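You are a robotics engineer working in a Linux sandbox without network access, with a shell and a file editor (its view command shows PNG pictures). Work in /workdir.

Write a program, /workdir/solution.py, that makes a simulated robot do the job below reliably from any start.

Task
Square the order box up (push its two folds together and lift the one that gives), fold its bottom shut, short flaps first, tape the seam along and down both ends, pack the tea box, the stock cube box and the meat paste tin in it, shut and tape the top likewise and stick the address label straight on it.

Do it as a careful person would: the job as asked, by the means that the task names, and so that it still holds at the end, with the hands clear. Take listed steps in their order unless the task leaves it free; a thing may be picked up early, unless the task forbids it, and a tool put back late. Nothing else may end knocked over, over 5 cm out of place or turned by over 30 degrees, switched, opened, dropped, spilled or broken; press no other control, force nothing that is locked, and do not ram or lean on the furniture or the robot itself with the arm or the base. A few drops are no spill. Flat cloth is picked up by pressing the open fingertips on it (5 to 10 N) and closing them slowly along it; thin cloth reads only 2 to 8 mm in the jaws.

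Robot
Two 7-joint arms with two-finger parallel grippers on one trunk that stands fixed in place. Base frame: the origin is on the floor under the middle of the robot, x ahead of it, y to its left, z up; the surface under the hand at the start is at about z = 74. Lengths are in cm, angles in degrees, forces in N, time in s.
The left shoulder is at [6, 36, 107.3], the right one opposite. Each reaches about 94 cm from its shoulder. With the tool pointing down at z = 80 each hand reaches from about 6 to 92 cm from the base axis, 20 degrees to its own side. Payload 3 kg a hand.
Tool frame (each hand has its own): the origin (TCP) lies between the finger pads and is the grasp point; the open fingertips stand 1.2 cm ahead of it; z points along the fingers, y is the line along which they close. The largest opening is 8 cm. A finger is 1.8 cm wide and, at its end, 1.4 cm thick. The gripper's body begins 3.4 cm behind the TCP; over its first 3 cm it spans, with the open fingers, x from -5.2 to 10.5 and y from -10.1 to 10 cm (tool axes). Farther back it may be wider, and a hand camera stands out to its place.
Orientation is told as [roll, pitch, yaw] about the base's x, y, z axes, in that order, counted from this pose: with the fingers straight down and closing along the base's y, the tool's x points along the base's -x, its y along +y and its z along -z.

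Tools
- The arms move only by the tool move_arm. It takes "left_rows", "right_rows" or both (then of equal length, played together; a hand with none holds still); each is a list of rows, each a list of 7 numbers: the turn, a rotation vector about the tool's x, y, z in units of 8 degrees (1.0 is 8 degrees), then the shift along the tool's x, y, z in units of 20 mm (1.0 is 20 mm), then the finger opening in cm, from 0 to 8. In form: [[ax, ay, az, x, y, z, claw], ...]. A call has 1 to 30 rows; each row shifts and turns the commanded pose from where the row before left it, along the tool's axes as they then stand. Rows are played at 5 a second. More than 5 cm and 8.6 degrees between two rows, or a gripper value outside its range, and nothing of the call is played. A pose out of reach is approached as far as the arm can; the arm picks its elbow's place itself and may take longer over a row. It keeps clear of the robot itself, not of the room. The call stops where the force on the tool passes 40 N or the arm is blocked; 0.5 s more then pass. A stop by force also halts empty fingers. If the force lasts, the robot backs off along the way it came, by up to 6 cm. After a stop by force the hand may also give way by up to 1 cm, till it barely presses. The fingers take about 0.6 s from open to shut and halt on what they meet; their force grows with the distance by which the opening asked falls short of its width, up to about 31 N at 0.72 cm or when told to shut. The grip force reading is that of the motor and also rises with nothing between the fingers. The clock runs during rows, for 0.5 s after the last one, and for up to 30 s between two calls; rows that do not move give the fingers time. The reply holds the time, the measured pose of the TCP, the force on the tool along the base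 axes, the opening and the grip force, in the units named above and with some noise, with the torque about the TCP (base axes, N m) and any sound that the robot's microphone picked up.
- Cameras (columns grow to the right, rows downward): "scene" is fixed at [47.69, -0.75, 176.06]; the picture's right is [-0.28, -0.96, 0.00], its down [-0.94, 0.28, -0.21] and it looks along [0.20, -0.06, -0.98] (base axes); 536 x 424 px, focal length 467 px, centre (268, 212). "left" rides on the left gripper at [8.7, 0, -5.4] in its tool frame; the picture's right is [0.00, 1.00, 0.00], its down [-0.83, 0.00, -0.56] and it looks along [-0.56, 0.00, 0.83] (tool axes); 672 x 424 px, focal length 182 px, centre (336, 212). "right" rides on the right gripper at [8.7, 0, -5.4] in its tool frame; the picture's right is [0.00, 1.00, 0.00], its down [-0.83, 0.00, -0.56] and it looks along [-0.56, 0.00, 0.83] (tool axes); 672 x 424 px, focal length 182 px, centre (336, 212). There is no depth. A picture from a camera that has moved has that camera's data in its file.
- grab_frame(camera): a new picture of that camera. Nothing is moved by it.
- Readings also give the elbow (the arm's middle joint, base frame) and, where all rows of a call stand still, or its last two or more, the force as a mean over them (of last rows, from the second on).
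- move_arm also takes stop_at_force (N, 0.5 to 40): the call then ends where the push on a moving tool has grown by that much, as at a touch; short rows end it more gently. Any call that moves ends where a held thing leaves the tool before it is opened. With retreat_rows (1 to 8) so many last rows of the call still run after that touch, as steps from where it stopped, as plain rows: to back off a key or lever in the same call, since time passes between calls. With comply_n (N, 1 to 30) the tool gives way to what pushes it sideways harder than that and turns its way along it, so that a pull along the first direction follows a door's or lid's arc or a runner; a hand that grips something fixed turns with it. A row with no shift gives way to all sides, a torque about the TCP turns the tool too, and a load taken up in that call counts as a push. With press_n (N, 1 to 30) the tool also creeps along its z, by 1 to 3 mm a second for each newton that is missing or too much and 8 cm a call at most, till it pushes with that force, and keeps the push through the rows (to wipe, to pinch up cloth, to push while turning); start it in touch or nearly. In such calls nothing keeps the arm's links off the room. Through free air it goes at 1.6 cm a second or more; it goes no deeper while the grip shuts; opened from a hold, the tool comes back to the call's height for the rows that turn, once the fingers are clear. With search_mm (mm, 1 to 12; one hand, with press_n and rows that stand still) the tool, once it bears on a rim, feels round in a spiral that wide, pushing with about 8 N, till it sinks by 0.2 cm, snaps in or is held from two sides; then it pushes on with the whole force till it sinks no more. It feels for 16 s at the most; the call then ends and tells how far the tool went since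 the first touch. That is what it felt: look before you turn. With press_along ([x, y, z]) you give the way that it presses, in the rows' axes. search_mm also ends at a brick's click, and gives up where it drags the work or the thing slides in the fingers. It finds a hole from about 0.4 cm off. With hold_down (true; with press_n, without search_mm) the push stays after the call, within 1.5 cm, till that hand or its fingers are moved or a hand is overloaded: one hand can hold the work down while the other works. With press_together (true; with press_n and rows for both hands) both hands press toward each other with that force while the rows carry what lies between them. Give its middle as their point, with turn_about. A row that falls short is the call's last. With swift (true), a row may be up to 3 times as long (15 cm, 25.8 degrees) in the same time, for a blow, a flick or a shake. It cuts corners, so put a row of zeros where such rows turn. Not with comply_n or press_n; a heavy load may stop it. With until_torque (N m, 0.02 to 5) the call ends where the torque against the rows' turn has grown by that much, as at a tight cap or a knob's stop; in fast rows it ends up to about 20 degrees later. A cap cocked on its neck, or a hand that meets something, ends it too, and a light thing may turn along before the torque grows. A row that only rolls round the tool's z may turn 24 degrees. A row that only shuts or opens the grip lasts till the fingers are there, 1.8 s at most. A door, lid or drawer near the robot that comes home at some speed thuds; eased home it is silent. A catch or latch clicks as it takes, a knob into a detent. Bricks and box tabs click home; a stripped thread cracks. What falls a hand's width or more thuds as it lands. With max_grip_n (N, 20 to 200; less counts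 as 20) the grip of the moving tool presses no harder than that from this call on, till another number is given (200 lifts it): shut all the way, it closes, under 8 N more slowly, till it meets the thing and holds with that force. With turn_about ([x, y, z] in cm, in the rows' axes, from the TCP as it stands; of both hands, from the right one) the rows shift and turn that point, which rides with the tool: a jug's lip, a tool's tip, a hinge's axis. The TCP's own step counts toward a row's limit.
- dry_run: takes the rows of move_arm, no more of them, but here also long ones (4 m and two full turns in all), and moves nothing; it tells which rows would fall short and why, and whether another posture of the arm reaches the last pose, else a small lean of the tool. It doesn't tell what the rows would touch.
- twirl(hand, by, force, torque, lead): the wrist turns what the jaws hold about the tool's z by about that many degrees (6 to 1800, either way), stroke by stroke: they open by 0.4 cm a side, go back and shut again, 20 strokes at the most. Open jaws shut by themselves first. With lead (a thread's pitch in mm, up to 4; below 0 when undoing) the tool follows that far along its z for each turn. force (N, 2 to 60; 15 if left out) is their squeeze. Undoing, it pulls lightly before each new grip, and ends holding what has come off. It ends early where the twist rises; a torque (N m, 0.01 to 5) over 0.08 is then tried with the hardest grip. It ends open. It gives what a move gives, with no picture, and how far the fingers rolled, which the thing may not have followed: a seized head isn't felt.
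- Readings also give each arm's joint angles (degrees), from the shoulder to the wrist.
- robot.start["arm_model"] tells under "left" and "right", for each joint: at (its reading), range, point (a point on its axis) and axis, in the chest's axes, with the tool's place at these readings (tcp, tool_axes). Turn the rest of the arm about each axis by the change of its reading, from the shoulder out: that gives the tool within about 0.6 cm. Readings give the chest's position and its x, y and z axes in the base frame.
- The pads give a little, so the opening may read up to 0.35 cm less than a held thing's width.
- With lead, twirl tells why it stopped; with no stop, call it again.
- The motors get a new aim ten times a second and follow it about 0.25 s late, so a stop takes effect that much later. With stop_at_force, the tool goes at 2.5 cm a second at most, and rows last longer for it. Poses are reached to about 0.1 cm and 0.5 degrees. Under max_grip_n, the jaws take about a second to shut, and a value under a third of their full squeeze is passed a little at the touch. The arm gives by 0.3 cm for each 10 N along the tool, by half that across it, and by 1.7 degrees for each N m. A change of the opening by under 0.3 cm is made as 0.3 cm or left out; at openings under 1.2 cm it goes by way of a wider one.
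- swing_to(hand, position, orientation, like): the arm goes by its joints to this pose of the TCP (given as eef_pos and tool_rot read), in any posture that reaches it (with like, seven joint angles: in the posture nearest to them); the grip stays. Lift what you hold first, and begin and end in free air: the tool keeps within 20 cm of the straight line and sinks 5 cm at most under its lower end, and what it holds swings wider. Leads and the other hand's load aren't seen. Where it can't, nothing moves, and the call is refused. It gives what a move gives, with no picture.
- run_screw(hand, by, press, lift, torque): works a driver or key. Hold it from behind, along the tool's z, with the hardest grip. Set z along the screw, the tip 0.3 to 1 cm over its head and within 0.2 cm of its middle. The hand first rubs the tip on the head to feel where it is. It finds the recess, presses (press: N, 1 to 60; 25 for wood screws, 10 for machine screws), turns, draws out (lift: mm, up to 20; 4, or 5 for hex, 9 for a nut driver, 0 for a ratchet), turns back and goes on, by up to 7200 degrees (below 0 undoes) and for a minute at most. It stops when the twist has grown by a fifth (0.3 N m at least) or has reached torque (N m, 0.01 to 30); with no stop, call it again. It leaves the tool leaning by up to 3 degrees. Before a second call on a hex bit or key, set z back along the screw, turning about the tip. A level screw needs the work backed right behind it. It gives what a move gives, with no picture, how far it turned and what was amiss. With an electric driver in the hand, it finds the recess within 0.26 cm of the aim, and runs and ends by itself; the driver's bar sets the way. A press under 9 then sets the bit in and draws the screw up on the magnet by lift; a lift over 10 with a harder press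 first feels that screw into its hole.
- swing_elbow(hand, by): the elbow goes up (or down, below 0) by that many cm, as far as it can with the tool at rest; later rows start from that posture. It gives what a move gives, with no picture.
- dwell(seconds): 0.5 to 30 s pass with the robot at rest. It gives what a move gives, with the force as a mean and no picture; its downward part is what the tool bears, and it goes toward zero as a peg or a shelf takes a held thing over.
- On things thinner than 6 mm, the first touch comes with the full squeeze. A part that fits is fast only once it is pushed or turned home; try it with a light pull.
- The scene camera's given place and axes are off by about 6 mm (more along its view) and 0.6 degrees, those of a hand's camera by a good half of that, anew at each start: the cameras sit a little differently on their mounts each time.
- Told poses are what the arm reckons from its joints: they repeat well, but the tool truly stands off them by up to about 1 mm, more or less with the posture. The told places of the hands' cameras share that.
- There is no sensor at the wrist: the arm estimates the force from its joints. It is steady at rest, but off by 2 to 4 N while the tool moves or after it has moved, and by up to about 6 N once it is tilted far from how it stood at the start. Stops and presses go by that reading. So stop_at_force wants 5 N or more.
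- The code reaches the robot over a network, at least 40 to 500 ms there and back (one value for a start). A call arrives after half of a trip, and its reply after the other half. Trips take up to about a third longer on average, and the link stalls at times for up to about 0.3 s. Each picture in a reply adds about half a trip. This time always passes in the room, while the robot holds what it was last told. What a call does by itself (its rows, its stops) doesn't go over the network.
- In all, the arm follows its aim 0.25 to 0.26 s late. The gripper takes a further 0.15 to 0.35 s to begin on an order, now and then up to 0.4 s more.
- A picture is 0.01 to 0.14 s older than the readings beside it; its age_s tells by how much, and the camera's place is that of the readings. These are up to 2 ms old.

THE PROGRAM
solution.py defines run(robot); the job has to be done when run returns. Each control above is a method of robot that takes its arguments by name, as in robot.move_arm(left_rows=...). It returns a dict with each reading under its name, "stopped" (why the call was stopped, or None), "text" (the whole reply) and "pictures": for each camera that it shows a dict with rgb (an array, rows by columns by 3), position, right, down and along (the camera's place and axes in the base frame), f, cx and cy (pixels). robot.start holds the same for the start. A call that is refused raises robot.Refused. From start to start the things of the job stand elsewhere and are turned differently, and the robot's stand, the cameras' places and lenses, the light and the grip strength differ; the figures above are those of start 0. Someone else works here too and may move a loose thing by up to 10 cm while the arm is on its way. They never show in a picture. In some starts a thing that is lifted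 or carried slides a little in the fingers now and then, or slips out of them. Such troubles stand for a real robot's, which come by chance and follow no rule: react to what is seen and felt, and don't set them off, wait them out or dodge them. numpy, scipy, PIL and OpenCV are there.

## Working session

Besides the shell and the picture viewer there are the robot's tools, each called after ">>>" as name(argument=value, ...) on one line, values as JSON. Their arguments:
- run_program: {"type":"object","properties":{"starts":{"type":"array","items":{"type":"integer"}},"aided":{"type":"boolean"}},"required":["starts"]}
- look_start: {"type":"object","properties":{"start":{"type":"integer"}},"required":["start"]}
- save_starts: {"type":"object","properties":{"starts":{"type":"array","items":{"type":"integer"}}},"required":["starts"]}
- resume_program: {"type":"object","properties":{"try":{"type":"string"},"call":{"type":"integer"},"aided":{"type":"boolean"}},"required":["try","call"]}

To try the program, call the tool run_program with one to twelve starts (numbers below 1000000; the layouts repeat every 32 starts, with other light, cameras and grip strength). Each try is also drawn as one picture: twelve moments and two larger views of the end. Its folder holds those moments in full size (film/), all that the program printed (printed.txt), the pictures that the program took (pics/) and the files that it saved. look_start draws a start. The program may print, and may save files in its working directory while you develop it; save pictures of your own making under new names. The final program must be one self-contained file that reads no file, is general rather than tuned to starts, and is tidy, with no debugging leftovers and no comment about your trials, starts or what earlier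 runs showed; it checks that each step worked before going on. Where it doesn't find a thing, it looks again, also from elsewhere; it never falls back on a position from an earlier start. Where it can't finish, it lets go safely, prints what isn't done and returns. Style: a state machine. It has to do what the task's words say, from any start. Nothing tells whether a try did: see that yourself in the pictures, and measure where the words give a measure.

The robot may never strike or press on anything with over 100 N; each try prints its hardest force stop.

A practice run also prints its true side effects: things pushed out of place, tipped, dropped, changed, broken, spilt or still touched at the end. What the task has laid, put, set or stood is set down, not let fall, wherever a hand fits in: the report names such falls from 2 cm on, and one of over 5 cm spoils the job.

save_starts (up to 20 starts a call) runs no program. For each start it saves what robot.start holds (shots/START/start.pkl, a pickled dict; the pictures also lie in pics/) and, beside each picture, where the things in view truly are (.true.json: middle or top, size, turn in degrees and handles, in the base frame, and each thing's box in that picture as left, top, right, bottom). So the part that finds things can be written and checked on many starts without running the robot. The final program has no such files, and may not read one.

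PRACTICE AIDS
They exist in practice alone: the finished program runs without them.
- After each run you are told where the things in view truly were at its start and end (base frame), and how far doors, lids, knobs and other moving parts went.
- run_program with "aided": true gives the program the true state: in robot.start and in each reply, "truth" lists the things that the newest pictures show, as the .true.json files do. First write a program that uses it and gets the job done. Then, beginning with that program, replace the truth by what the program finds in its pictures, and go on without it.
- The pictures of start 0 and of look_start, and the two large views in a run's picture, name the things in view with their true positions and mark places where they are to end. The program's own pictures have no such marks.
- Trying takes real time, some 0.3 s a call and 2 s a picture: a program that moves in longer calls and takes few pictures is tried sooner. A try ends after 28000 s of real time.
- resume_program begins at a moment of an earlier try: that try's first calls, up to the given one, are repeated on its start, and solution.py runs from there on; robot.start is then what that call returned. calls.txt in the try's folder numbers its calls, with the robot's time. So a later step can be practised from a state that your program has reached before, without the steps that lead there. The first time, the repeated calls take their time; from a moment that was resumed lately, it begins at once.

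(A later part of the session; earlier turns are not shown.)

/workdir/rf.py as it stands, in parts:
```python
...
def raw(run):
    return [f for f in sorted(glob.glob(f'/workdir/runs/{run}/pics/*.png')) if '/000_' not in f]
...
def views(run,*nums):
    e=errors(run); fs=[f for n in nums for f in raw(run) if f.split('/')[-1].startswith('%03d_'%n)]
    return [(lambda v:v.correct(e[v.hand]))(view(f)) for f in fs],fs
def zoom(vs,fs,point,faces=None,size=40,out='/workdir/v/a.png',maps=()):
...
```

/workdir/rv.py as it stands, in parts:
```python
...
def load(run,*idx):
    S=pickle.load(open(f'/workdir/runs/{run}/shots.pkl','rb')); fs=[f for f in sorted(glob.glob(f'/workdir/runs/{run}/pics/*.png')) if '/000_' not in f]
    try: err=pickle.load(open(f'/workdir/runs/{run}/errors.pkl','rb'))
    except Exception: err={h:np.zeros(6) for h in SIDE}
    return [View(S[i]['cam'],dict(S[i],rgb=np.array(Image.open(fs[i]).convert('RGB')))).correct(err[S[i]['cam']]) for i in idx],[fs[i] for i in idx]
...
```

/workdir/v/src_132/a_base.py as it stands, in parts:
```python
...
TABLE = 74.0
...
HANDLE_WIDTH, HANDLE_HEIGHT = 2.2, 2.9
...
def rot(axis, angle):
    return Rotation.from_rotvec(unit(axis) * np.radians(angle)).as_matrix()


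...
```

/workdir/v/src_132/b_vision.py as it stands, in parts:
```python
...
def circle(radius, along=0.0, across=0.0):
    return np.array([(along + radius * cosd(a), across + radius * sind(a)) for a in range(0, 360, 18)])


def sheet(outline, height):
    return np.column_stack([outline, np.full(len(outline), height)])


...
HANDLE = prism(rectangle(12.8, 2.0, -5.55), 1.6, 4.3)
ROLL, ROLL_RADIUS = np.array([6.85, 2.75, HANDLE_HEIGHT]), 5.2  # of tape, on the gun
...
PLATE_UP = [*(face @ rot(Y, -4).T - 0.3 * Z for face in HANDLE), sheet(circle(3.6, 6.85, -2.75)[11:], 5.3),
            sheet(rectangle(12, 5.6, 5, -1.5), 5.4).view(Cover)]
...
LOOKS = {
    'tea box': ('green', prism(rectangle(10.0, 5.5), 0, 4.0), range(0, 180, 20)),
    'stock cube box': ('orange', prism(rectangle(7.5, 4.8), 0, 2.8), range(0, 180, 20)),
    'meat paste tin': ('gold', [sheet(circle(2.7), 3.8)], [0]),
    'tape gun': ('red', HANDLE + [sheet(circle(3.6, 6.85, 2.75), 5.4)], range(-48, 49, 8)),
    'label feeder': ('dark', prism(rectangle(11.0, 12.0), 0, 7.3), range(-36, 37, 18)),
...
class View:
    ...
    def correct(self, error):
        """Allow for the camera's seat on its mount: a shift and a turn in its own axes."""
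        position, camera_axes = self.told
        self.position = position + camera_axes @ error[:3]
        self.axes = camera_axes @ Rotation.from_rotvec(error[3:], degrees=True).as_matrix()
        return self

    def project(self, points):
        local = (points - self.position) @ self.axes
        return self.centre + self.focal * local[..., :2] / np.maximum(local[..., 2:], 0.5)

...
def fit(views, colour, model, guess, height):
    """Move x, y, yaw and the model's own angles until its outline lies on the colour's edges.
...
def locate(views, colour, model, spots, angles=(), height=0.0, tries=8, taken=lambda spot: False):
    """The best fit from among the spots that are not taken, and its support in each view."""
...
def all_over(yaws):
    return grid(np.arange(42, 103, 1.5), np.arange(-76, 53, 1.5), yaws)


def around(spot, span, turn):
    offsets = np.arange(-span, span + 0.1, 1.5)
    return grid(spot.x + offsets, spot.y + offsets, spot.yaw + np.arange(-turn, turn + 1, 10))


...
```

View /workdir/runs/132_start251/film.png

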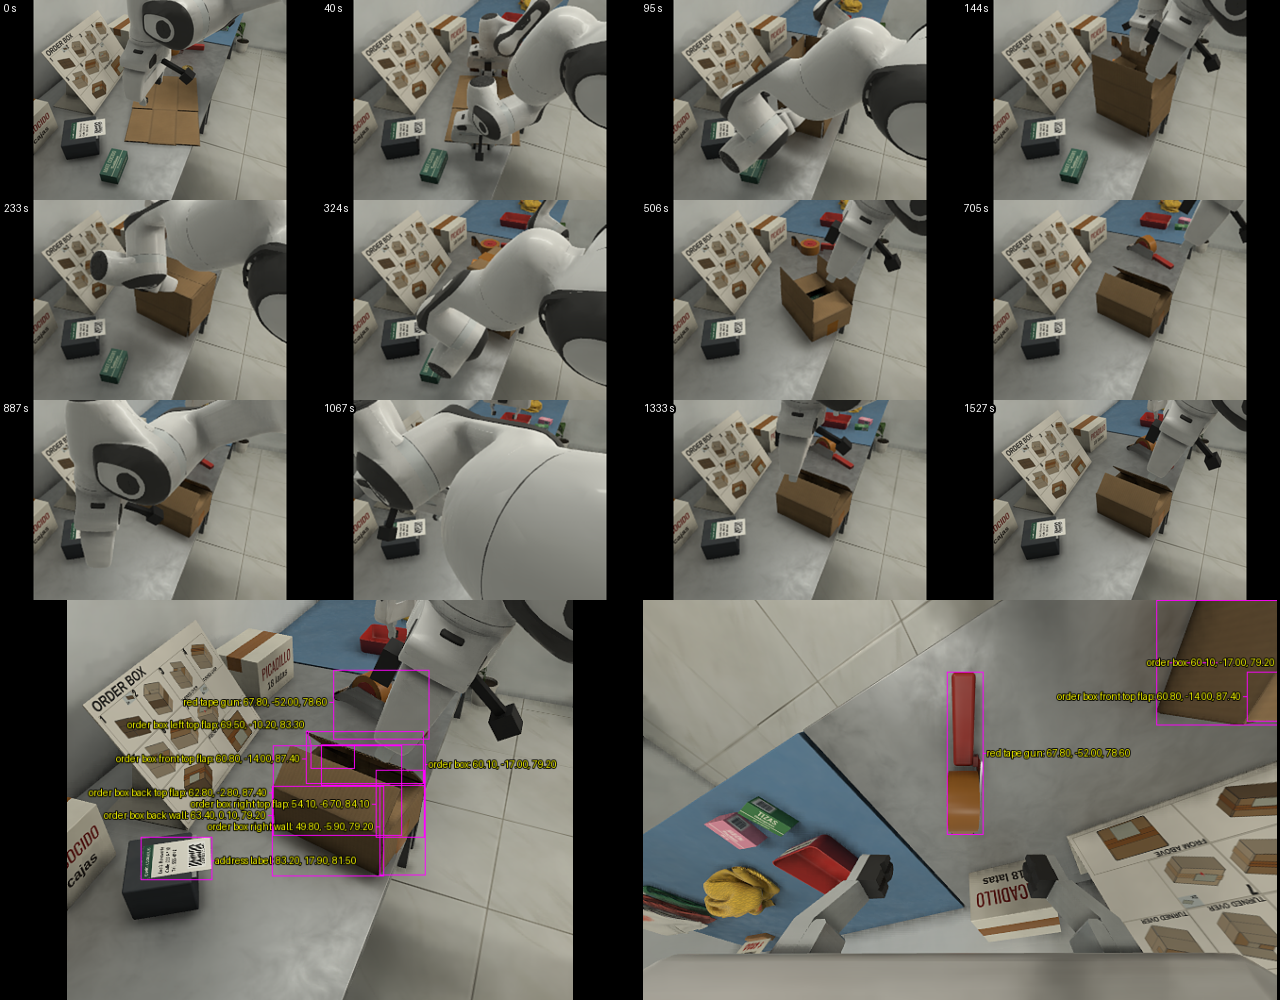

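```bash
cd /workdir; cat rf.py | sed -n 12,40p; cat rv.py | head -40; ls runs/132_start251/pics | grep png | awk -F_ '$1>=330 && $1<=380' | tr '\n' ' '; python - <<'E'
from PIL import Image
import glob
fs=[f for f in sorted(glob.glob('/workdir/runs/132_start251/pics/*_right.png')) if 338<=int(f.split('/')[-1][:3])<=380]
print(len(fs))
fs=fs[3:15]
W=Image.new('RGB',(672*3,280*4))
for k,f in enumerate(fs):
    W.paste(Image.open(f).convert('RGB').crop((0,0,672,280)),(672*(k%3),280*(k//3)))
W.save('/workdir/v/a.png')
print([f.split('/')[-1] for f in fs])
E
```

```text
    c=Cameras(None); c.calibrate([view(f) for f in raw(run)[:12]]); pickle.dump(c.errors,open(p,'wb')); return c.errors
def views(run,*nums):
    e=errors(run); fs=[f for n in nums for f in raw(run) if f.split('/')[-1].startswith('%03d_'%n)]
    return [(lambda v:v.correct(e[v.hand]))(view(f)) for f in fs],fs
def zoom(vs,fs,point,faces=None,size=40,out='/workdir/v/a.png',maps=()):
    tiles=[]
    for v,f in zip(vs,fs):
        c=v.project(np.array(point,float)); x,y=int(c[0])-size,int(c[1])-size; k=160//size
        im=np.array(Image.open(f).convert('RGB').crop((x,y,x+2*size,y+2*size)).resize((320,320),Image.BICUBIC)); col=[im]
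        if faces:
            for face in faces: cv2.polylines(im,[np.round((v.project(face)-(x,y)+.5)*160/size*8).astype(np.int32)],True,(0,255,255),1,cv2.LINE_AA,3)
        for m in maps: col.append(np.array(Image.fromarray((v.colour_map(m)*255).astype(np.uint8)).convert('RGB').crop((x,y,x+2*size,y+2*size)).resize((320,320))))
        tiles.append(np.vstack(col))
    Image.fromarray(np.hstack(tiles)).save(out)
import pickle,glob
from PIL import Image
for f in ('a_base','b_vision','c_job'): exec(open(f'/workdir/src/{f}.py').read())
def load(run,*idx):
    S=pickle.load(open(f'/workdir/runs/{run}/shots.pkl','rb')); fs=[f for f in sorted(glob.glob(f'/workdir/runs/{run}/pics/*.png')) if '/000_' not in f]
    try: err=pickle.load(open(f'/workdir/runs/{run}/errors.pkl','rb'))
    except Exception: err={h:np.zeros(6) for h in SIDE}
    return [View(S[i]['cam'],dict(S[i],rgb=np.array(Image.open(fs[i]).convert('RGB')))).correct(err[S[i]['cam']]) for i in idx],[fs[i] for i in idx]
def show(fs,out='/workdir/v/a.png'):
    o=Image.new('RGB',(672*min(2,len(fs)),424*((len(fs)+1)//2)))
    for k,f in enumerate(fs): o.paste(Image.open(f),(672*(k%2),424*(k//2)))
    o.save(out)
338_left.png 339_right.png 362_left.png 363_right.png 365_left.png 366_right.png 368_right.png 370_right.png 5
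['368_right.png', '370_right.png']
```

View /workdir/v/a.png

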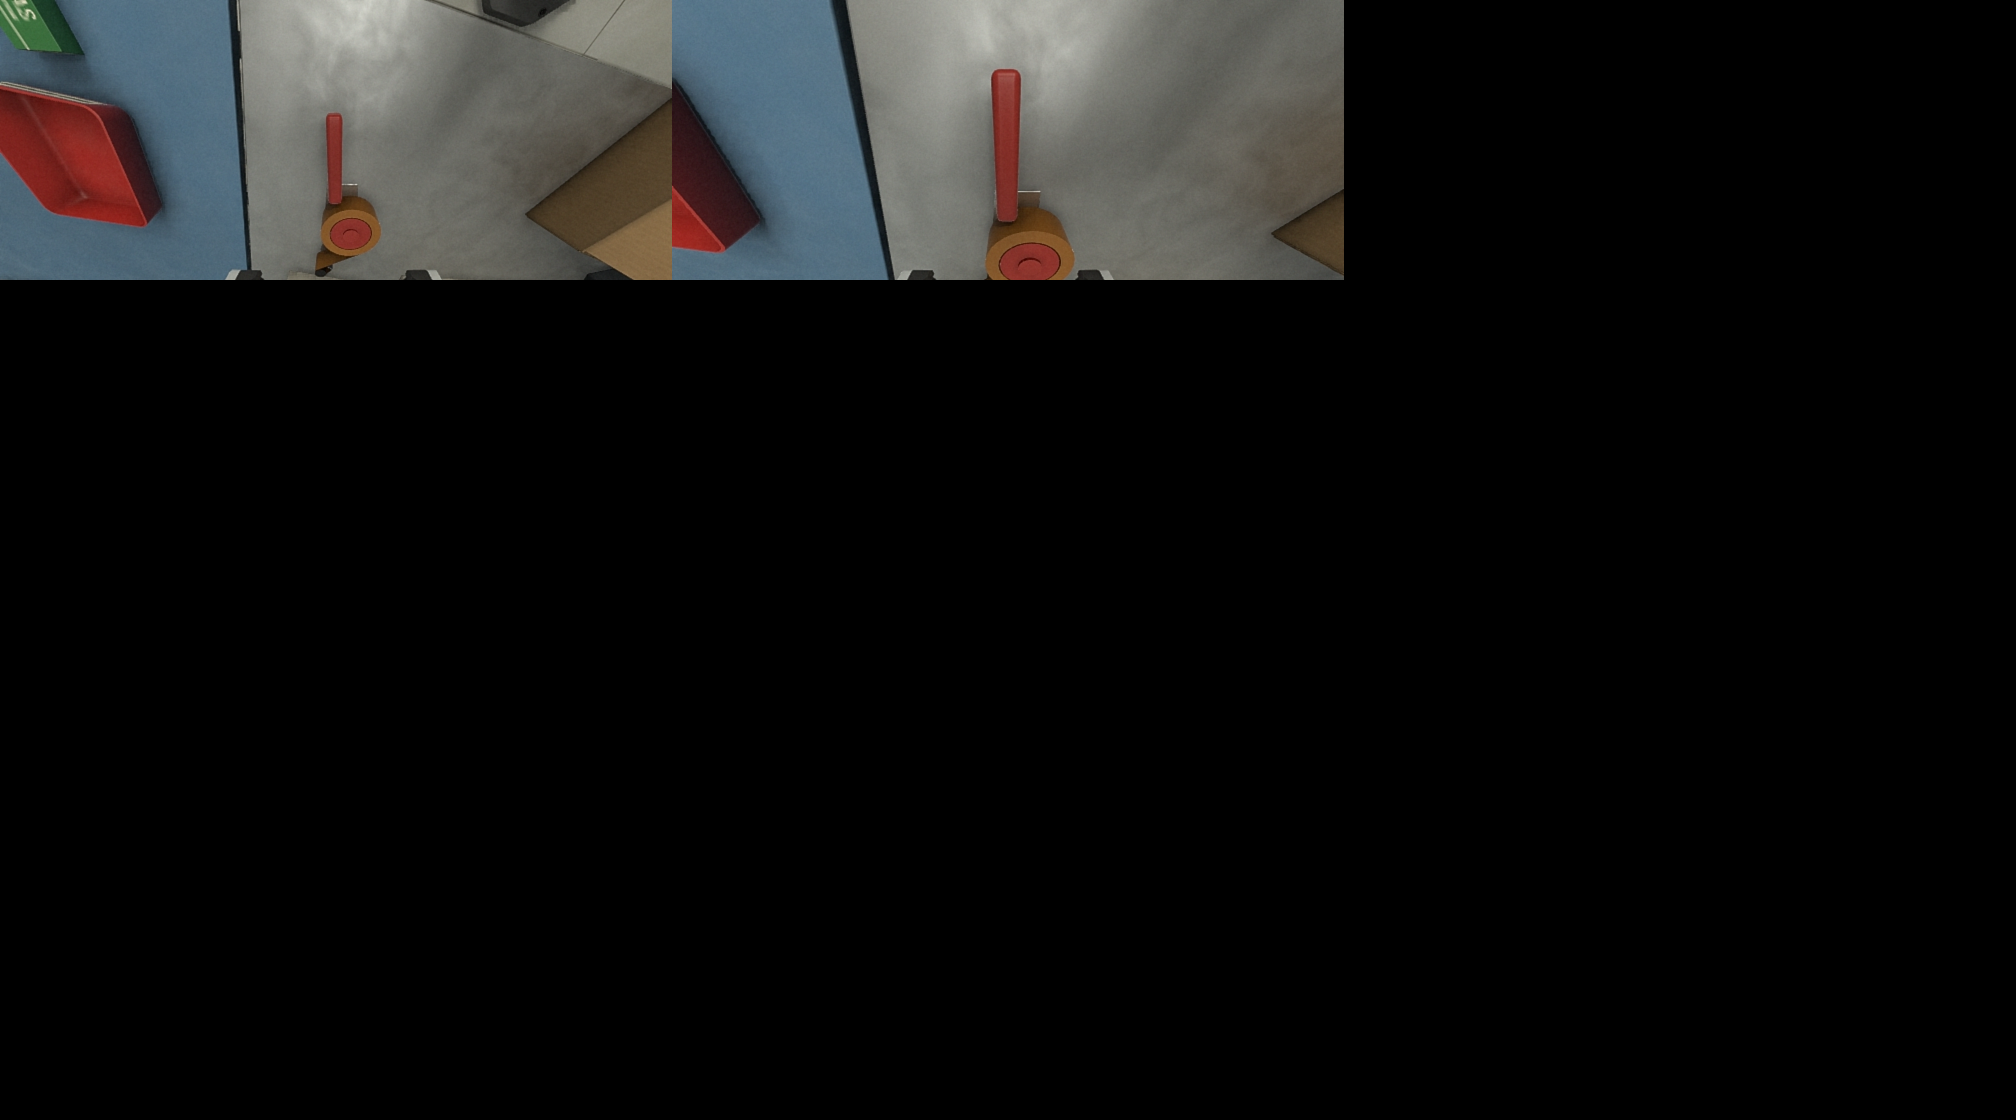

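```bash
cd /workdir; ls runs/132_start251/pics | grep png | awk -F_ '$1>=370 && $1<=440' | tr '\n' ' '; sed -n 318,340p runs/132_start251/calls.txt | tr '\n' ';'; python - <<'E'
from rf import *
run='132_start251'
nums=[int(f.split('/')[-1][:3]) for f in raw(run)]
nums=[n for n in nums if n>372][:34]
vs,fs=views(run,*nums)
tiles=[]
for v,f in zip(vs,fs):
    c=v.project(np.array([67.8,-52,78.6])); 
    if not(30<c[0]<640 and 10<c[1]<300): continue
    x,y=int(c[0])-64,int(c[1])-64
    im=np.array(Image.open(f).convert('RGB').crop((x,y,x+128,y+128)).resize((320,320),Image.BICUBIC))
    cv2.putText(im,f.split('/')[-1][:5],(3,14),0,.5,(255,255,0),1); tiles.append(im)
print(len(tiles)); tiles=tiles[-15:]
while len(tiles)%5: tiles.append(tiles[0]*0)
Image.fromarray(np.vstack([np.hstack(tiles[k:k+5]) for k in range(0,len(tiles),5)])).save('v/a.png')
E
```

```text
370_right.png 383_left.png 384_right.png 386_left.png 387_right.png 389_left.png 390_right.png 392_left.png 393_right.png 395_left.png 396_right.png 398_left.png 399_right.png 401_left.png 402_right.png 404_left.png 406_right.png 408_left.png 409_right.png 411_left.png 412_right.png 414_left.png 415_right.png 417_left.png 418_right.png 421_left.png 422_right.png 424_right.png 426_right.png 431_left.png 432_right.png 434_left.png 435_right.png 437_left.png 438_right.png 440_left.png 318 570.5 s grab_frame;319 570.6 s grab_frame;320 572.0 s move_arm;321 572.1 s grab_frame;322 572.2 s grab_frame;323 575.9 s move_arm;324 576.0 s grab_frame;325 577.3 s move_arm;326 577.4 s grab_frame;327 580.6 s move_arm;328 583.5 s move_arm;329 585.3 s move_arm;330 587.9 s move_arm;331 590.2 s move_arm;332 591.6 s move_arm;333 592.3 s move_arm;334 593.3 s move_arm;335 594.5 s move_arm;336 595.2 s move_arm;337 597.4 s move_arm;338 597.5 s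 grab_frame;339 597.6 s grab_frame;340 599.9 s move_arm;25
```

View /workdir/v/a.png

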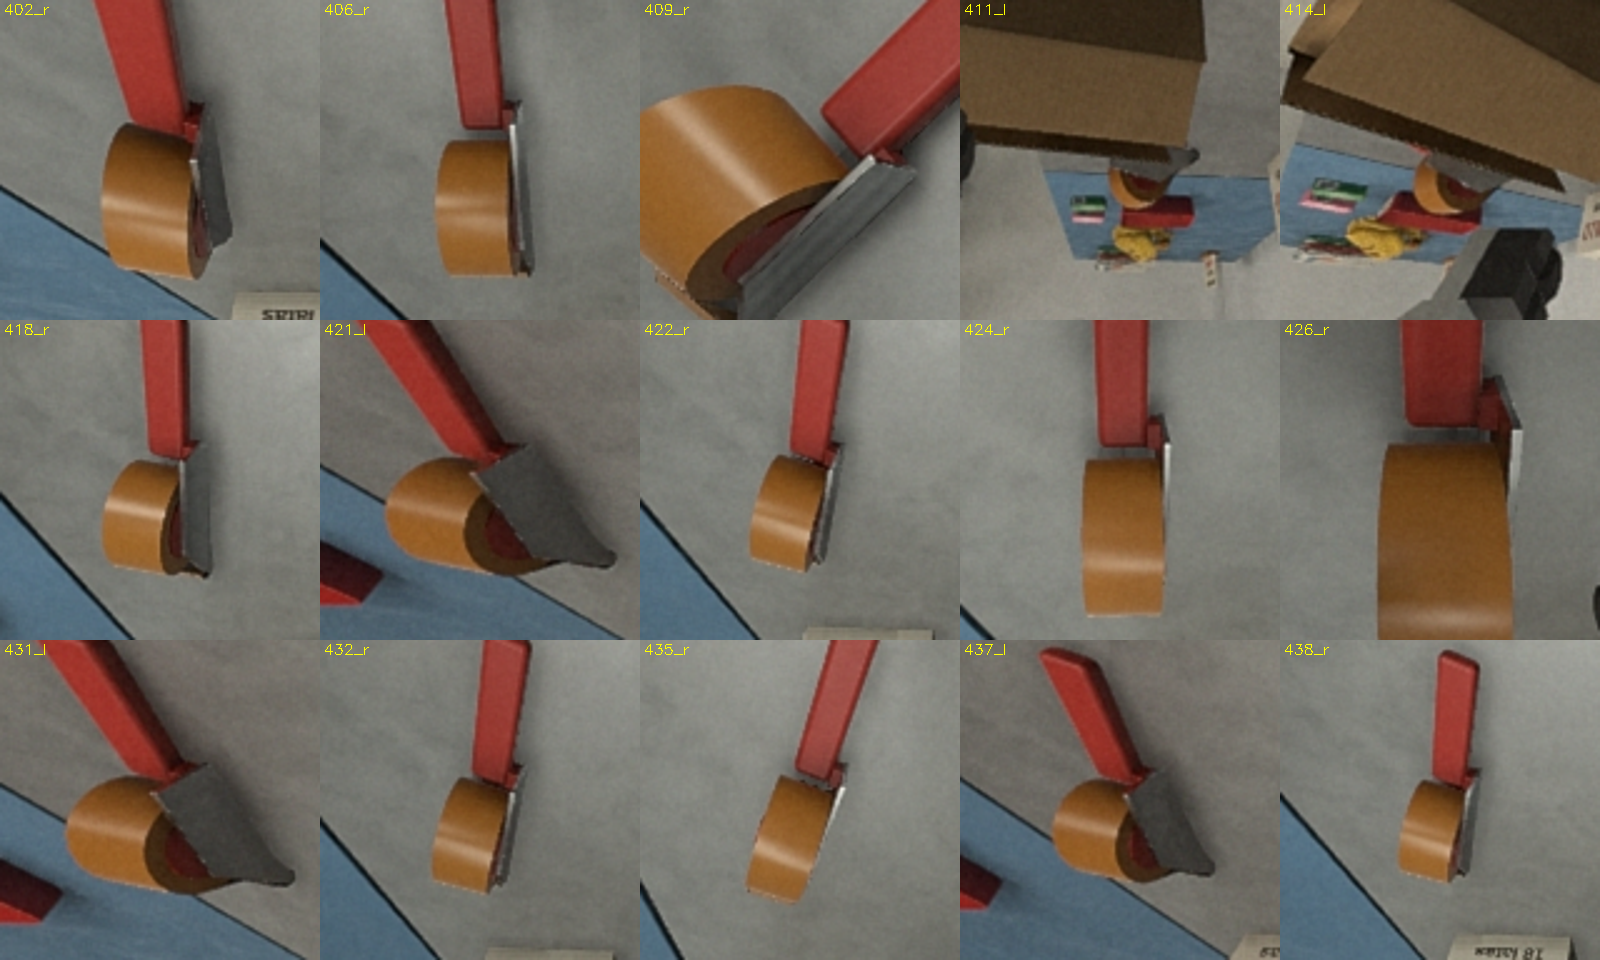

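```bash
cd /workdir; cat > st3.py <<'E'
from rf import *
run='132_start251'
vs,fs=views(run,402,406,409,418,421,422,424,431,432,435)
def model(pitch,h):
    turn = rot(Y, pitch) @ rot(X, -90)
    return [(face - ROLL) @ turn.T + h/5*Z for face in HANDLE]
for p in (170,180,190):
    val,sup=fit(vs,'red',model,[70.5,-53.3,155,p,35],0)
    print(np.round(val,1),round(val[4]/5,2),np.round(sup,2))
faces=[f@rot(Z,val[2]).T+(val[0],val[1],TABLE) for f in model(*val[3:])]
roll=[(f-HANDLE_HEIGHT*Z)[:,(0,2,1)]@rot(Z,val[2]).T+(val[0],val[1],TABLE+val[4]/5) for f in (sheet(circle(5.2),0.5),sheet(circle(5.2),5.3))]
zoom(vs[:6],fs[:6],(66,-51,79),faces+roll,size=80)
E
python st3.py
```

```text
[ 70.9 -53.5 154.7 185.6  30.7] 6.13 [0.93 0.94 0.91 0.97 0.96 0.9  0.62 0.96 0.9  0.94]
[ 70.9 -53.5 154.7 185.6  30.7] 6.14 [0.93 0.94 0.91 0.97 0.96 0.9  0.62 0.96 0.91 0.94]
[ 70.9 -53.5 154.7 185.6  30.7] 6.14 [0.93 0.94 0.91 0.97 0.96 0.9  0.61 0.96 0.92 0.94]
```

View /workdir/v/a.png

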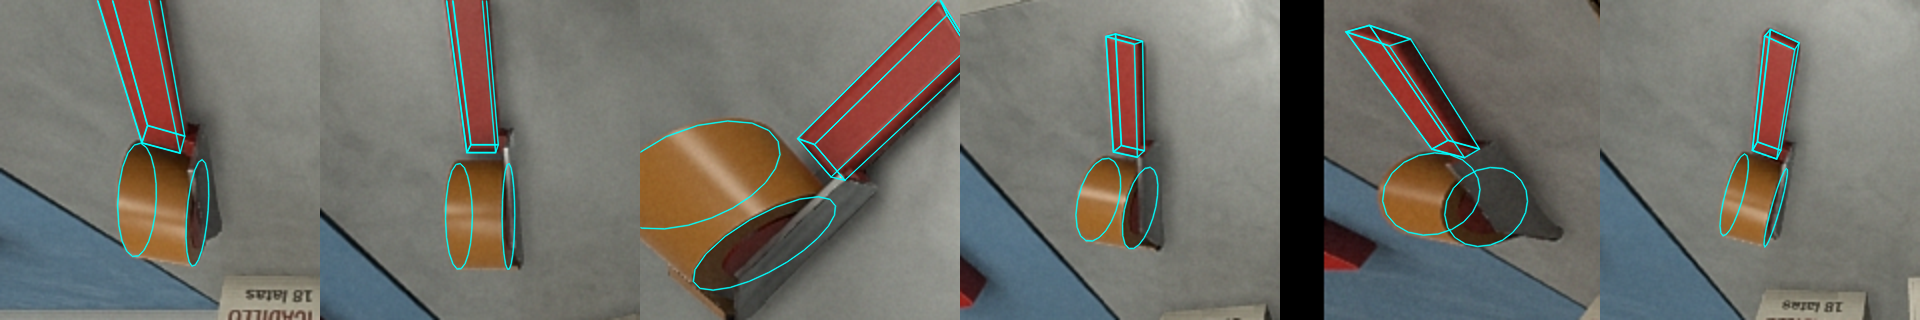

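```bash
cd /workdir; cat pu.py | head -50; echo ------; cat pu2.py | head -40; grep -l "DROPPED" runs/*/log.txt | while read f; do echo $f; grep "DROPPED" $f | cut -c1-190; done; grep -n "DROPPED" -B8 -A6 src/d_dev.py
```

```text
# plate-up gun pictures: old vs new model
from rv import *
import rv
import re,sys
from multiprocessing import Pool
OLD=('red', prism(rectangle(11.6, 2.0, -6.15), 1.6, 4.3) + [sheet(circle(3.6, 6.85, -2.75)[12:19], 5.2)], range(-144, 216, 8))
NEW=FALLEN_LOOKS['tape gun']
def cases(pat=r'17\d'):
    out=[];seen={}
    for lg in sorted(glob.glob('runs/*/log.txt')):
        run=lg.split('/')[1]
        if int(run[:3])<74: continue
        for l in open(lg):
            m=re.match(r'   THING p(\d+) tape gun (None|\S+) \[([^\]]*)\].*\(\[(.*?)\], (\S+), ('+pat+r')\)',l)
            if m:
                c=[float(x) for x in m[4].split(',')]; key=(round(c[0]),round(c[1]),len(m[3].split(',')))
                seen[key]=seen.get(key,0)+1
                if seen[key]<=3: out.append((run,int(m[1]),len(m[3].split(',')),c,float(m[5])))
    return out
def f(a):
    run,p,n,c,yaw=a
    try:
        v,_=load(run,*range(p,p+n)); err=pickle.load(open(glob.glob(f'runs/{run}/state_*.pkl')[-1],'rb'))['eyes']['errors']
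        st=sorted(glob.glob(f'runs/{run}/state_*.pkl'),key=lambda s:int(s.split('_')[-1][:-4]))[-1]; err=pickle.load(open(st,'rb'))['eyes']['errors']
    except Exception as e: return f'{run} {e}'
    for x in v: x.correct(err[x.hand])
    true=Spot(*c[:2],yaw).moved(-2.8,1.85); o=f'{run} p{p} n{n} yaw {yaw:.0f}'
    for M in (OLD,NEW):
        FALLEN_LOOKS['tape gun']=M; sup=[]

        L=locate
        def loc(*a,**k):
            r=L(*a,**k); sup.append(r[1].max()); return r
        rv.locate=loc
        s=see_thing(v,'tape gun',lambda s:False,near=replace(true,fallen=True),anyhow=n==2,sure=0); rv.locate=L
        if s is None: o+=' | None'; continue
        d=s.centre-true.centre; o+=f" | {'F' if s.fallen else 'u'} {np.round(sup,2)} {d@true.along:5.1f} {d@true.across:5.1f} {wrap(s.yaw-yaw):5.0f}"
    return o
if __name__=='__main__':
    C=cases(); print(len(C))
    with Pool(2) as P:
        for o in P.imap(f,C): print(o,flush=True)
------
from pu import *
import pu
FR=rv.facing_roll
def g(a):
    run,p,n,c,yaw,kind=a
    try:
        v,_=load(run,*range(p,p+n))
        st=sorted(glob.glob(f'runs/{run}/state_*.pkl'),key=lambda s:int(s.split('_')[-1][:-4]))[-1]; err=pickle.load(open(st,'rb'))['eyes']['errors']
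    except Exception as e: return None
    for x in v: x.correct(err[x.hand])
    true=Spot(*c[:2],yaw).moved(-3.1,1.85 if kind=='F' else -1.85); sup=[]; L=rv.locate
    def loc(*a,**k):
        r=L(*a,**k); sup.append(r[1].max()); return r
    rv.locate=loc; rv.facing_roll=lambda v,s:s
    s=see_thing(v,'tape gun',lambda s:False,near=true,anyhow=True,sure=-1); rv.locate=L
    s2=FR(v,s) if s.fallen else s
    bad=lambda s: (s.fallen!=(kind=='F')) or abs(wrap(s.yaw-yaw))>15
    return run,p,kind,np.round(sup,2).tolist(),bad(s),bad(s2)
if __name__=='__main__':
    U=[c+('u',) for c in cases(r'[0-5]') if c[2]==2 and int(c[0][:3])>=97]; import random; random.seed(1); U=random.sample(U,min(110,len(U)))
    C=[c+('F',) for c in cases() if c[2]==2]+[c+('E',) for c in cases('90') if c[2]==2]+U; print(len(C))
    with Pool(2) as P: R=[o for o in P.map(g,C) if o]
    for o in R:
        if o[2]=='E' or o[4] or o[5]: print(o)
    u=np.array([o[3] for o in R if o[2]=='u']); print(len(u),'upright: own',np.percentile(u[:,0],[0,5,50]),'plate-up model',np.percentile(u[:,1],[50,95,100]),'margin',np.sort(u[:,0]-u[:,1])[:5])
runs/125_start26/log.txt
   DROPPED p6 [81.4,10.7,124.5,-21.0] [0.19, 0.19, 0.27, 0.28, 0.05, 0.03, 0.45, 0.45] ([83.7, 7.4, 78.9], 123.0, 90, [[88.8, -0.4, 77.2]])
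   DROPPED p26 [81.4,10.7,124.3,-21.0] [0.15, 0.15, 0.2, 0.2, 0.05, 0.03, 0.37, 0.37] ([83.7, 7.4, 78.9], 123.0, 90, [[88.8, -0.4, 77.2]])
   DROPPED p46 [81.4,10.6,124.5,-21.0] [0.14, 0.13, 0.2, 0.2, 0.04, 0.04, 0.37, 0.37] ([83.7, 7.3, 78.9], 124.0, 90, [[88.8, -0.5, 77.2]])
   DROPPED p66 [77.1,-2.2,157.1,1.0] [0.15, 0.15, 0.27, 0.26, 0.04, 0.04, 0.21, 0.22] ([75.4, 1.0, 76.7], 154.0, 176, [[83.1, -4.6, 76.1]])
   DROPPED p86 [73.6,6.8,151.9,1.0] [0.1, 0.1, 0.25, 0.26, 0.04, 0.03, 0.23, 0.24] ([71.8, 10.0, 76.7], 151.0, 176, [[79.1, 4.0, 76.1]])
runs/126_start1/log.txt
   DROPPED p6 [64.0,14.0,-164.2,49.0] [0.06, 0.06, 0.06, 0.06, 0.51, 0.51, 0.15, 0.15] ([65.4, 14.5, 82.7], -166.0, 90, [[70.2, 15.7, 90.8]])
   DROPPED p26 [64.0,14.0,195.8,49.0] [0.05, 0.05, 0.06, 0.06, 0.55, 0.55, 0.15, 0.15] ([65.4, 14.5, 82.7], -166.0, 90, [[70.2, 15.7, 90.8]])
   DROPPED p46 [64.0,14.0,-164.6,49.0] [0.06, 0.06, 0.06, 0.06, 0.55, 0.55, 0.14, 0.14] ([65.4, 14.5, 82.7], -166.0, 90, [[70.2, 15.7, 90.8]])
   DROPPED p66 [65.6,7.9,211.2,49.0] [0.04, 0.04, 0.08, 0.08, 0.55, 0.53, 0.16, 0.15] ([66.8, 8.7, 82.7], -150.0, 90, [[71.1, 11.2, 90.8]])
   DROPPED p86 None [0.14, 0.13, 0.07, 0.07, 0.08, 0.08, 0.12, 0.12] ([62.5, 15.6, 79.4], -104.0, 22, [[63.0, 24.6, 82.4]])
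   DROPPED p104 None [0.14, 0.14, 0.08, 0.09, 0.09, 0.09, 0.12, 0.11] ([62.5, 15.6, 79.4], -104.0, 22, [[63.0, 24.6, 82.4]])
   DROPPED p122 None [0.15, 0.14, 0.09, 0.09, 0.08, 0.09, 0.12, 0.12] ([62.5, 15.6, 79.4], -104.0, 22, [[63.0, 24.6, 82.4]])
   DROPPED p140 None [0.14, 0.14, 0.08, 0.08, 0.08, 0.08, 0.12, 0.12] ([62.5, 15.6, 79.4], -104.0, 22, [[63.0, 24.6, 82.4]])
   DROPPED p158 None [0.14, 0.14, 0.08, 0.08, 0.08, 0.09, 0.11, 0.11] ([62.5, 15.6, 79.4], -104.0, 22, [[63.0, 24.6, 82.4]])
   DROPPED p176 None [0.14, 0.14, 0.09, 0.09, 0.09, 0.09, 0.11, 0.11] ([62.5, 15.6, 79.4], -104.0, 22, [[63.0, 24.6, 82.4]])
runs/127_start14/log.txt
   DROPPED p6 [78.0,5.0,163.3,1.0] [0.24, 0.24, 0.35, 0.39, 0.06, 0.06, 0.29, 0.3] ([75.8, 7.8, 76.7], 161.0, 176, [[84.0, 3.2, 76.1]])
   DROPPED p26 [69.2,15.4,131.2,-21.0] [0.22, 0.22, 0.24, 0.24, 0.07, 0.07, 0.29, 0.28] ([71.2, 14.9, 76.7], 130.0, 176, [[75.9, 6.7, 76.1]])
   DROPPED p46 [68.4,13.8,129.8,-21.0] [0.13, 0.1, 0.24, 0.24, 0.06, 0.07, 0.25, 0.25] ([70.3, 13.6, 76.7], 130.0, 176, [[74.9, 5.3, 76.1]])
   DROPPED p66 [68.4,13.9,129.7,-21.0] [0.13, 0.1, 0.24, 0.24, 0.05, 0.03, 0.26, 0.26] ([70.3, 13.6, 76.7], 130.0, 176, [[74.9, 5.3, 76.1]])
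   DROPPED p86 [68.4,13.8,129.8,-21.0] [0.18, 0.18, 0.23, 0.23, 0.08, 0.08, 0.25, 0.25] ([70.3, 13.6, 76.7], 130.0, 176, [[74.9, 5.3, 76.1]])
   DROPPED p106 [68.4,13.9,129.8,-21.0] [0.13, 0.1, 0.24, 0.24, 0.07, 0.07, 0.24, 0.25] ([70.3, 13.6, 76.7], 130.0, 176, [[74.9, 5.3, 76.1]])
   DROPPED p126 [68.5,13.9,129.5,-21.0] [0.18, 0.18, 0.23, 0.23, 0.06, 0.07, 0.26, 0.26] ([70.3, 13.6, 76.7], 130.0, 176, [[74.9, 5.3, 76.1]])
   DROPPED p146 [68.4,13.8,129.8,-21.0] [0.18, 0.18, 0.24, 0.24, 0.07, 0.07, 0.25, 0.25] ([70.3, 13.6, 76.7], 130.0, 176, [[74.9, 5.3, 76.1]])
   DROPPED p166 [68.4,14.0,129.7,-21.0] [0.13, 0.1, 0.24, 0.24, 0.07, 0.07, 0.26, 0.26] ([70.3, 13.6, 76.7], 130.0, 176, [[74.9, 5.3, 76.1]])
   DROPPED p186 [68.4,13.9,129.7,-21.0] [0.18, 0.18, 0.24, 0.24, 0.07, 0.07, 0.26, 0.27] ([70.3, 13.6, 76.7], 130.0, 176, [[74.9, 5.3, 76.1]])
runs/129_start238/log.txt
   DROPPED p113 [64.8,-37.7,161.1,-21.0] [0.12, 0.12, 0.2, 0.19, 0.08, 0.08, 0.53, 0.52] ([68.5, -39.0, 78.9], 161.0, 90, [[77.3, -42.0, 77.2]])
   DROPPED p142 [65.0,-37.7,161.3,-21.0] [0.12, 0.12, 0.2, 0.2, 0.05, 0.03, 0.53, 0.53] ([68.5, -39.0, 78.9], 161.0, 90, [[77.3, -42.0, 77.2]])
   DROPPED p166 [65.0,-37.8,161.5,-21.0] [0.13, 0.13, 0.19, 0.19, 0.07, 0.07, 0.52, 0.52] ([68.5, -39.1, 78.9], 161.0, 90, [[77.4, -42.1, 77.2]])
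   DROPPED p190 [64.9,-38.0,161.1,-21.0] [0.13, 0.13, 0.2, 0.19, 0.05, 0.04, 0.52, 0.53] ([68.5, -39.3, 78.9], 161.0, 90, [[77.4, -42.3, 77.2]])
runs/129_start246/log.txt
   DROPPED p117 [81.1,-43.5,129.9,-21.0] [0.13, 0.14, 0.14, 0.13, 0.09, 0.09, 0.32, 0.31] ([83.1, -46.5, 78.9], 130.0, 90, [[89.2, -53.6, 77.2]])
   DROPPED p143 [81.1,-43.5,129.6,-21.0] [0.14, 0.14, 0.13, 0.11, 0.09, 0.09, 0.32, 0.31] ([83.2, -46.6, 78.9], 130.0, 90, [[89.2, -53.7, 77.2]])
   DROPPED p196 [81.1,-43.8,129.5,-21.0] [0.14, 0.14, 0.16, 0.15, 0.09, 0.08, 0.31, 0.31] ([83.2, -46.8, 78.9], 130.0, 90, [[89.2, -53.9, 77.2]])
runs/130_start246/log.txt
   DROPPED p12 [81.1,-43.5,129.9,-21.0] [0.14, 0.14, 0.16, 0.15, 0.09, 0.09, 0.32, 0.32] ([83.1, -46.5, 78.9], 130.0, 90, [[89.2, -53.6, 77.2]])
runs/131_start238/log.txt
   DROPPED p12 [64.9,-37.7,161.4,-21.0] [0.12, 0.11, 0.2, 0.19, 0.05, 0.03, 0.53, 0.53] ([68.5, -39.0, 78.9], 161.0, 90, [[77.3, -42.0, 77.2]])
   DROPPED p36 [62.1,-48.6,178.1,-21.0] [0.21, 0.21, 0.28, 0.29, 0.1, 0.09, 0.54, 0.54] ([65.8, -48.8, 78.9], 178.0, 90, [[75.2, -49.1, 77.2]])
88-    except Exception: pass
89-    t=SPY.truth.get('address label')
90-    log(f'   LABEL p{SPY.npic-len(views)}',o and r1(astuple(o)),_sup(),e,t and (t['centre'],t['yaw'],t['tilt'])); return o
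91-def see_tape(views,box,deck):
92-    o=_see_tape(views,box,deck); _tag(views,'tape'); log(f'   TAPE p{SPY.npic-len(views)}',o); return o or TRUE
93-_see_dropped_gun=see_dropped_gun
94-def see_dropped_gun(views,taken):
95-    o=_see_dropped_gun(views,taken); t=SPY.truth.get('red tape gun'); m=[round(float(np.mean(json.loads(x))),2) for x in SUP]; SUP.clear()
96:    log(f'   DROPPED p{SPY.npic-len(views)}',o and r1(astuple(o)),m,t and (t['centre'],t['yaw'],t['tilt'],t['handles'])); return o
97-_see_in_box=see_in_box
98-def see_in_box(view,name,box):
99-    o=_see_in_box(view,name,box); _tag([view],'inbox'); t=SPY.truth.get(name); e=''
100-    if t: d=np.array(t['centre'])-box.centre; e=f"{r1([d@box.along,d@box.across,d[2]])} yaw {wrap(t['yaw']-box.yaw,180):.0f} tilt {t['tilt']}"
101-    log(f'   INBOX p{SPY.npic-1}',name,o,e); return o
102-_see_gun_slip=see_gun_slip
```

```bash
cd /workdir; cat > st4.py <<'E'
import rf
from rv import *
from multiprocessing import Pool
CASES=[('125_start26',6,'B'),('125_start26',26,'B'),('125_start26',66,'F'),('125_start26',86,'F'),('126_start1',6,'A'),('126_start1',66,'A'),('126_start1',86,'?'),
 ('127_start14',6,'F'),('127_start14',26,'F'),('127_start14',46,'F'),('127_start14',106,'F'),('129_start238',113,'B'),('131_start238',36,'B'),('129_start246',117,'B'),
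 ('132_start251',-401,'C'),('132_start251',-449,'C')]+[(f'132_start{s}',-1,'u') for s in (248,251,254,259)]
def get(run,p):
    if p<0:
        nums=[n for n in [int(f.split('/')[-1][:3]) for f in rf.raw(run)] if n>=-p][:12]
        return rf.views(run,*nums)[0]
    v,_=load(run,*range(p,p+12))
    st=sorted(glob.glob(f'runs/{run}/state_*.pkl'),key=lambda s:int(s.split('_')[-1][:-4]))[-1]; err=pickle.load(open(st,'rb'))['eyes']['errors']
    return [x.correct(err[x.hand]) for x in v]
def f(c):
    views=get(*c[:2]); out=[]
    def attempt(faces,height=0.0):
        spot,_=locate(views,'red',lambda:faces,all_over(range(-144,216,9)),height=height)
        return locate(views,'red',lambda:faces,around(spot,0,0),height=height)
    R=[attempt(LOOKS['tape gun'][1]),attempt(PLATE_UP)]
    for pitch,h in ((49,5.2),(-21,5.2),(186,6.15)):
        turn=rot(Y,pitch)@rot(X,-90); R.append(attempt([(face-ROLL)@turn.T for face in HANDLE],h))
    return c,[(s.x,s.y,s.yaw,sup) for s,sup in R]
if __name__=='__main__':
    with Pool(2) as P: R=P.map(f,CASES,1)
    pickle.dump(R,open('v/st4.pkl','wb'))
    for c,r in R: print(c,[(round(x),round(y),round(a),round(float(s.mean()),2),int((s>0.45).sum())) for x,y,a,s in r])
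E
ls runs/132_start251/pics | grep png | awk -F_ '$1>=440 && $1<=480' | tr '\n' ' '; time python st4.py
```

```text
440_left.png 441_right.png 443_left.png 444_right.png 447_left.png 448_right.png 450_left.png 451_right.png 453_left.png 454_right.png 456_left.png 457_right.png 459_left.png 460_right.png 462_left.png 463_right.png 465_left.png 466_right.png 471_left.png 472_right.png 474_right.png 476_right.png ('125_start26', 6, 'B') [(87, 6, 111, 0.19, 1), (88, 7, 101, 0.28, 5), (72, -69, -69, 0.03, 0), (81, 11, 125, 0.45, 8), (87, 13, -78, 0.37, 5)]
('125_start26', 26, 'B') [(87, 6, 112, 0.15, 0), (88, 8, 101, 0.23, 3), (72, -68, -69, 0.03, 0), (81, 11, 124, 0.37, 6), (87, 13, -76, 0.28, 3)]
('125_start26', 66, 'F') [(79, 0, 137, 0.15, 0), (78, -2, 156, 0.51, 7), (63, -64, 71, 0.04, 0), (74, 4, 141, 0.22, 3), (72, 1, -29, 0.25, 4)]
('125_start26', 86, 'F') [(78, 5, -53, 0.11, 0), (74, 7, 152, 0.53, 7), (59, -67, 202, 0.03, 0), (69, 12, 143, 0.24, 2), (68, 10, -31, 0.26, 4)]
('126_start1', 6, 'A') [(82, 3, -21, 0.06, 0), (74, 5, 160, 0.06, 0), (64, 14, -164, 0.51, 7), (91, -74, 29, 0.14, 2), (92, -80, -172, 0.11, 1)]
('126_start1', 66, 'A') [(83, -5, -23, 0.04, 0), (103, -14, -21, 0.04, 0), (66, 8, 211, 0.53, 7), (73, -83, 105, 0.15, 2), (93, -80, 187, 0.11, 1)]
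('126_start1', 86, '?') [(62, 19, -104, 0.13, 0), (62, 19, -108, 0.07, 0), (64, 29, 57, 0.08, 1), (59, 11, -107, 0.12, 0), (67, 36, -108, 0.12, 0)]
('127_start14', 6, 'F') [(78, 5, 160, 0.24, 2), (79, 5, 162, 0.57, 7), (67, -65, 66, 0.06, 0), (75, 10, 150, 0.3, 4), (95, 0, 161, 0.33, 4)]
('127_start14', 26, 'F') [(79, 4, -49, 0.22, 2), (72, 12, 131, 0.41, 6), (67, -65, 64, 0.07, 0), (69, 15, 131, 0.28, 4), (88, -6, 131, 0.21, 1)]
('127_start14', 46, 'F') [(78, 2, 129, 0.1, 0), (71, 10, 130, 0.42, 6), (67, -66, 61, 0.07, 0), (68, 14, 130, 0.25, 4), (70, 11, -51, 0.23, 2)]
('127_start14', 106, 'F') [(78, 2, 129, 0.1, 0), (71, 10, 130, 0.43, 6), (67, -65, 63, 0.07, 0), (68, 14, 130, 0.25, 4), (70, 11, -51, 0.24, 3)]
('129_start238', 113, 'B') [(80, -43, -12, 0.12, 0), (71, -38, 155, 0.19, 0), (69, -40, 145, 0.08, 1), (65, -38, 161, 0.52, 8), (65, -36, -24, 0.31, 4)]
('131_start238', 36, 'B') [(68, -51, 192, 0.21, 1), (68, -51, -169, 0.29, 4), (68, -46, -70, 0.09, 1), (62, -49, 178, 0.54, 8), (62, -51, 6, 0.34, 6)]
('129_start246', 117, 'B') [(89, -52, -36, 0.14, 1), (90, -53, -39, 0.13, 1), (83, -48, -3, 0.09, 0), (81, -44, 130, 0.31, 5), (75, -43, -28, 0.16, 1)]
('132_start251', -401, 'C') [(55, -46, 153, 0.19, 3), (65, -51, -26, 0.21, 4), (67, -72, 68, 0.09, 1), (72, -52, -19, 0.27, 4), (71, -53, 155, 0.36, 4)]
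('132_start251', -449, 'C') [(55, -46, 153, 0.18, 1), (65, -51, -26, 0.2, 4), (67, -76, -63, 0.07, 1), (51, -41, 143, 0.24, 4), (71, -53, 155, 0.35, 4)]
('132_start248', -1, 'u') [(68, -52, 26, 0.61, 9), (73, -54, 114, 0.24, 3), (71, -43, 4, 0.09, 0), (72, -46, 42, 0.27, 4), (73, -49, -149, 0.3, 3)]
('132_start251', -1, 'u') [(74, -59, 14, 0.57, 7), (73, -57, 42, 0.23, 1), (75, -51, -52, 0.11, 1), (79, -52, 35, 0.29, 3), (57, -63, 9, 0.32, 5)]
('132_start254', -1, 'u') [(60, -53, 11, 0.48, 6), (59, -51, 36, 0.18, 1), (64, -43, 58, 0.09, 1), (42, -53, 176, 0.23, 3), (42, -56, 8, 0.34, 4)]
('132_start259', -1, 'u') [(63, -61, -5, 0.4, 5), (52, -60, 172, 0.27, 4), (68, -55, -40, 0.1, 1), (69, -57, 15, 0.24, 3), (45, -59, -9, 0.31, 4)]
real	4m56.341s
user	9m28.482s
sys	0m19.523s
```

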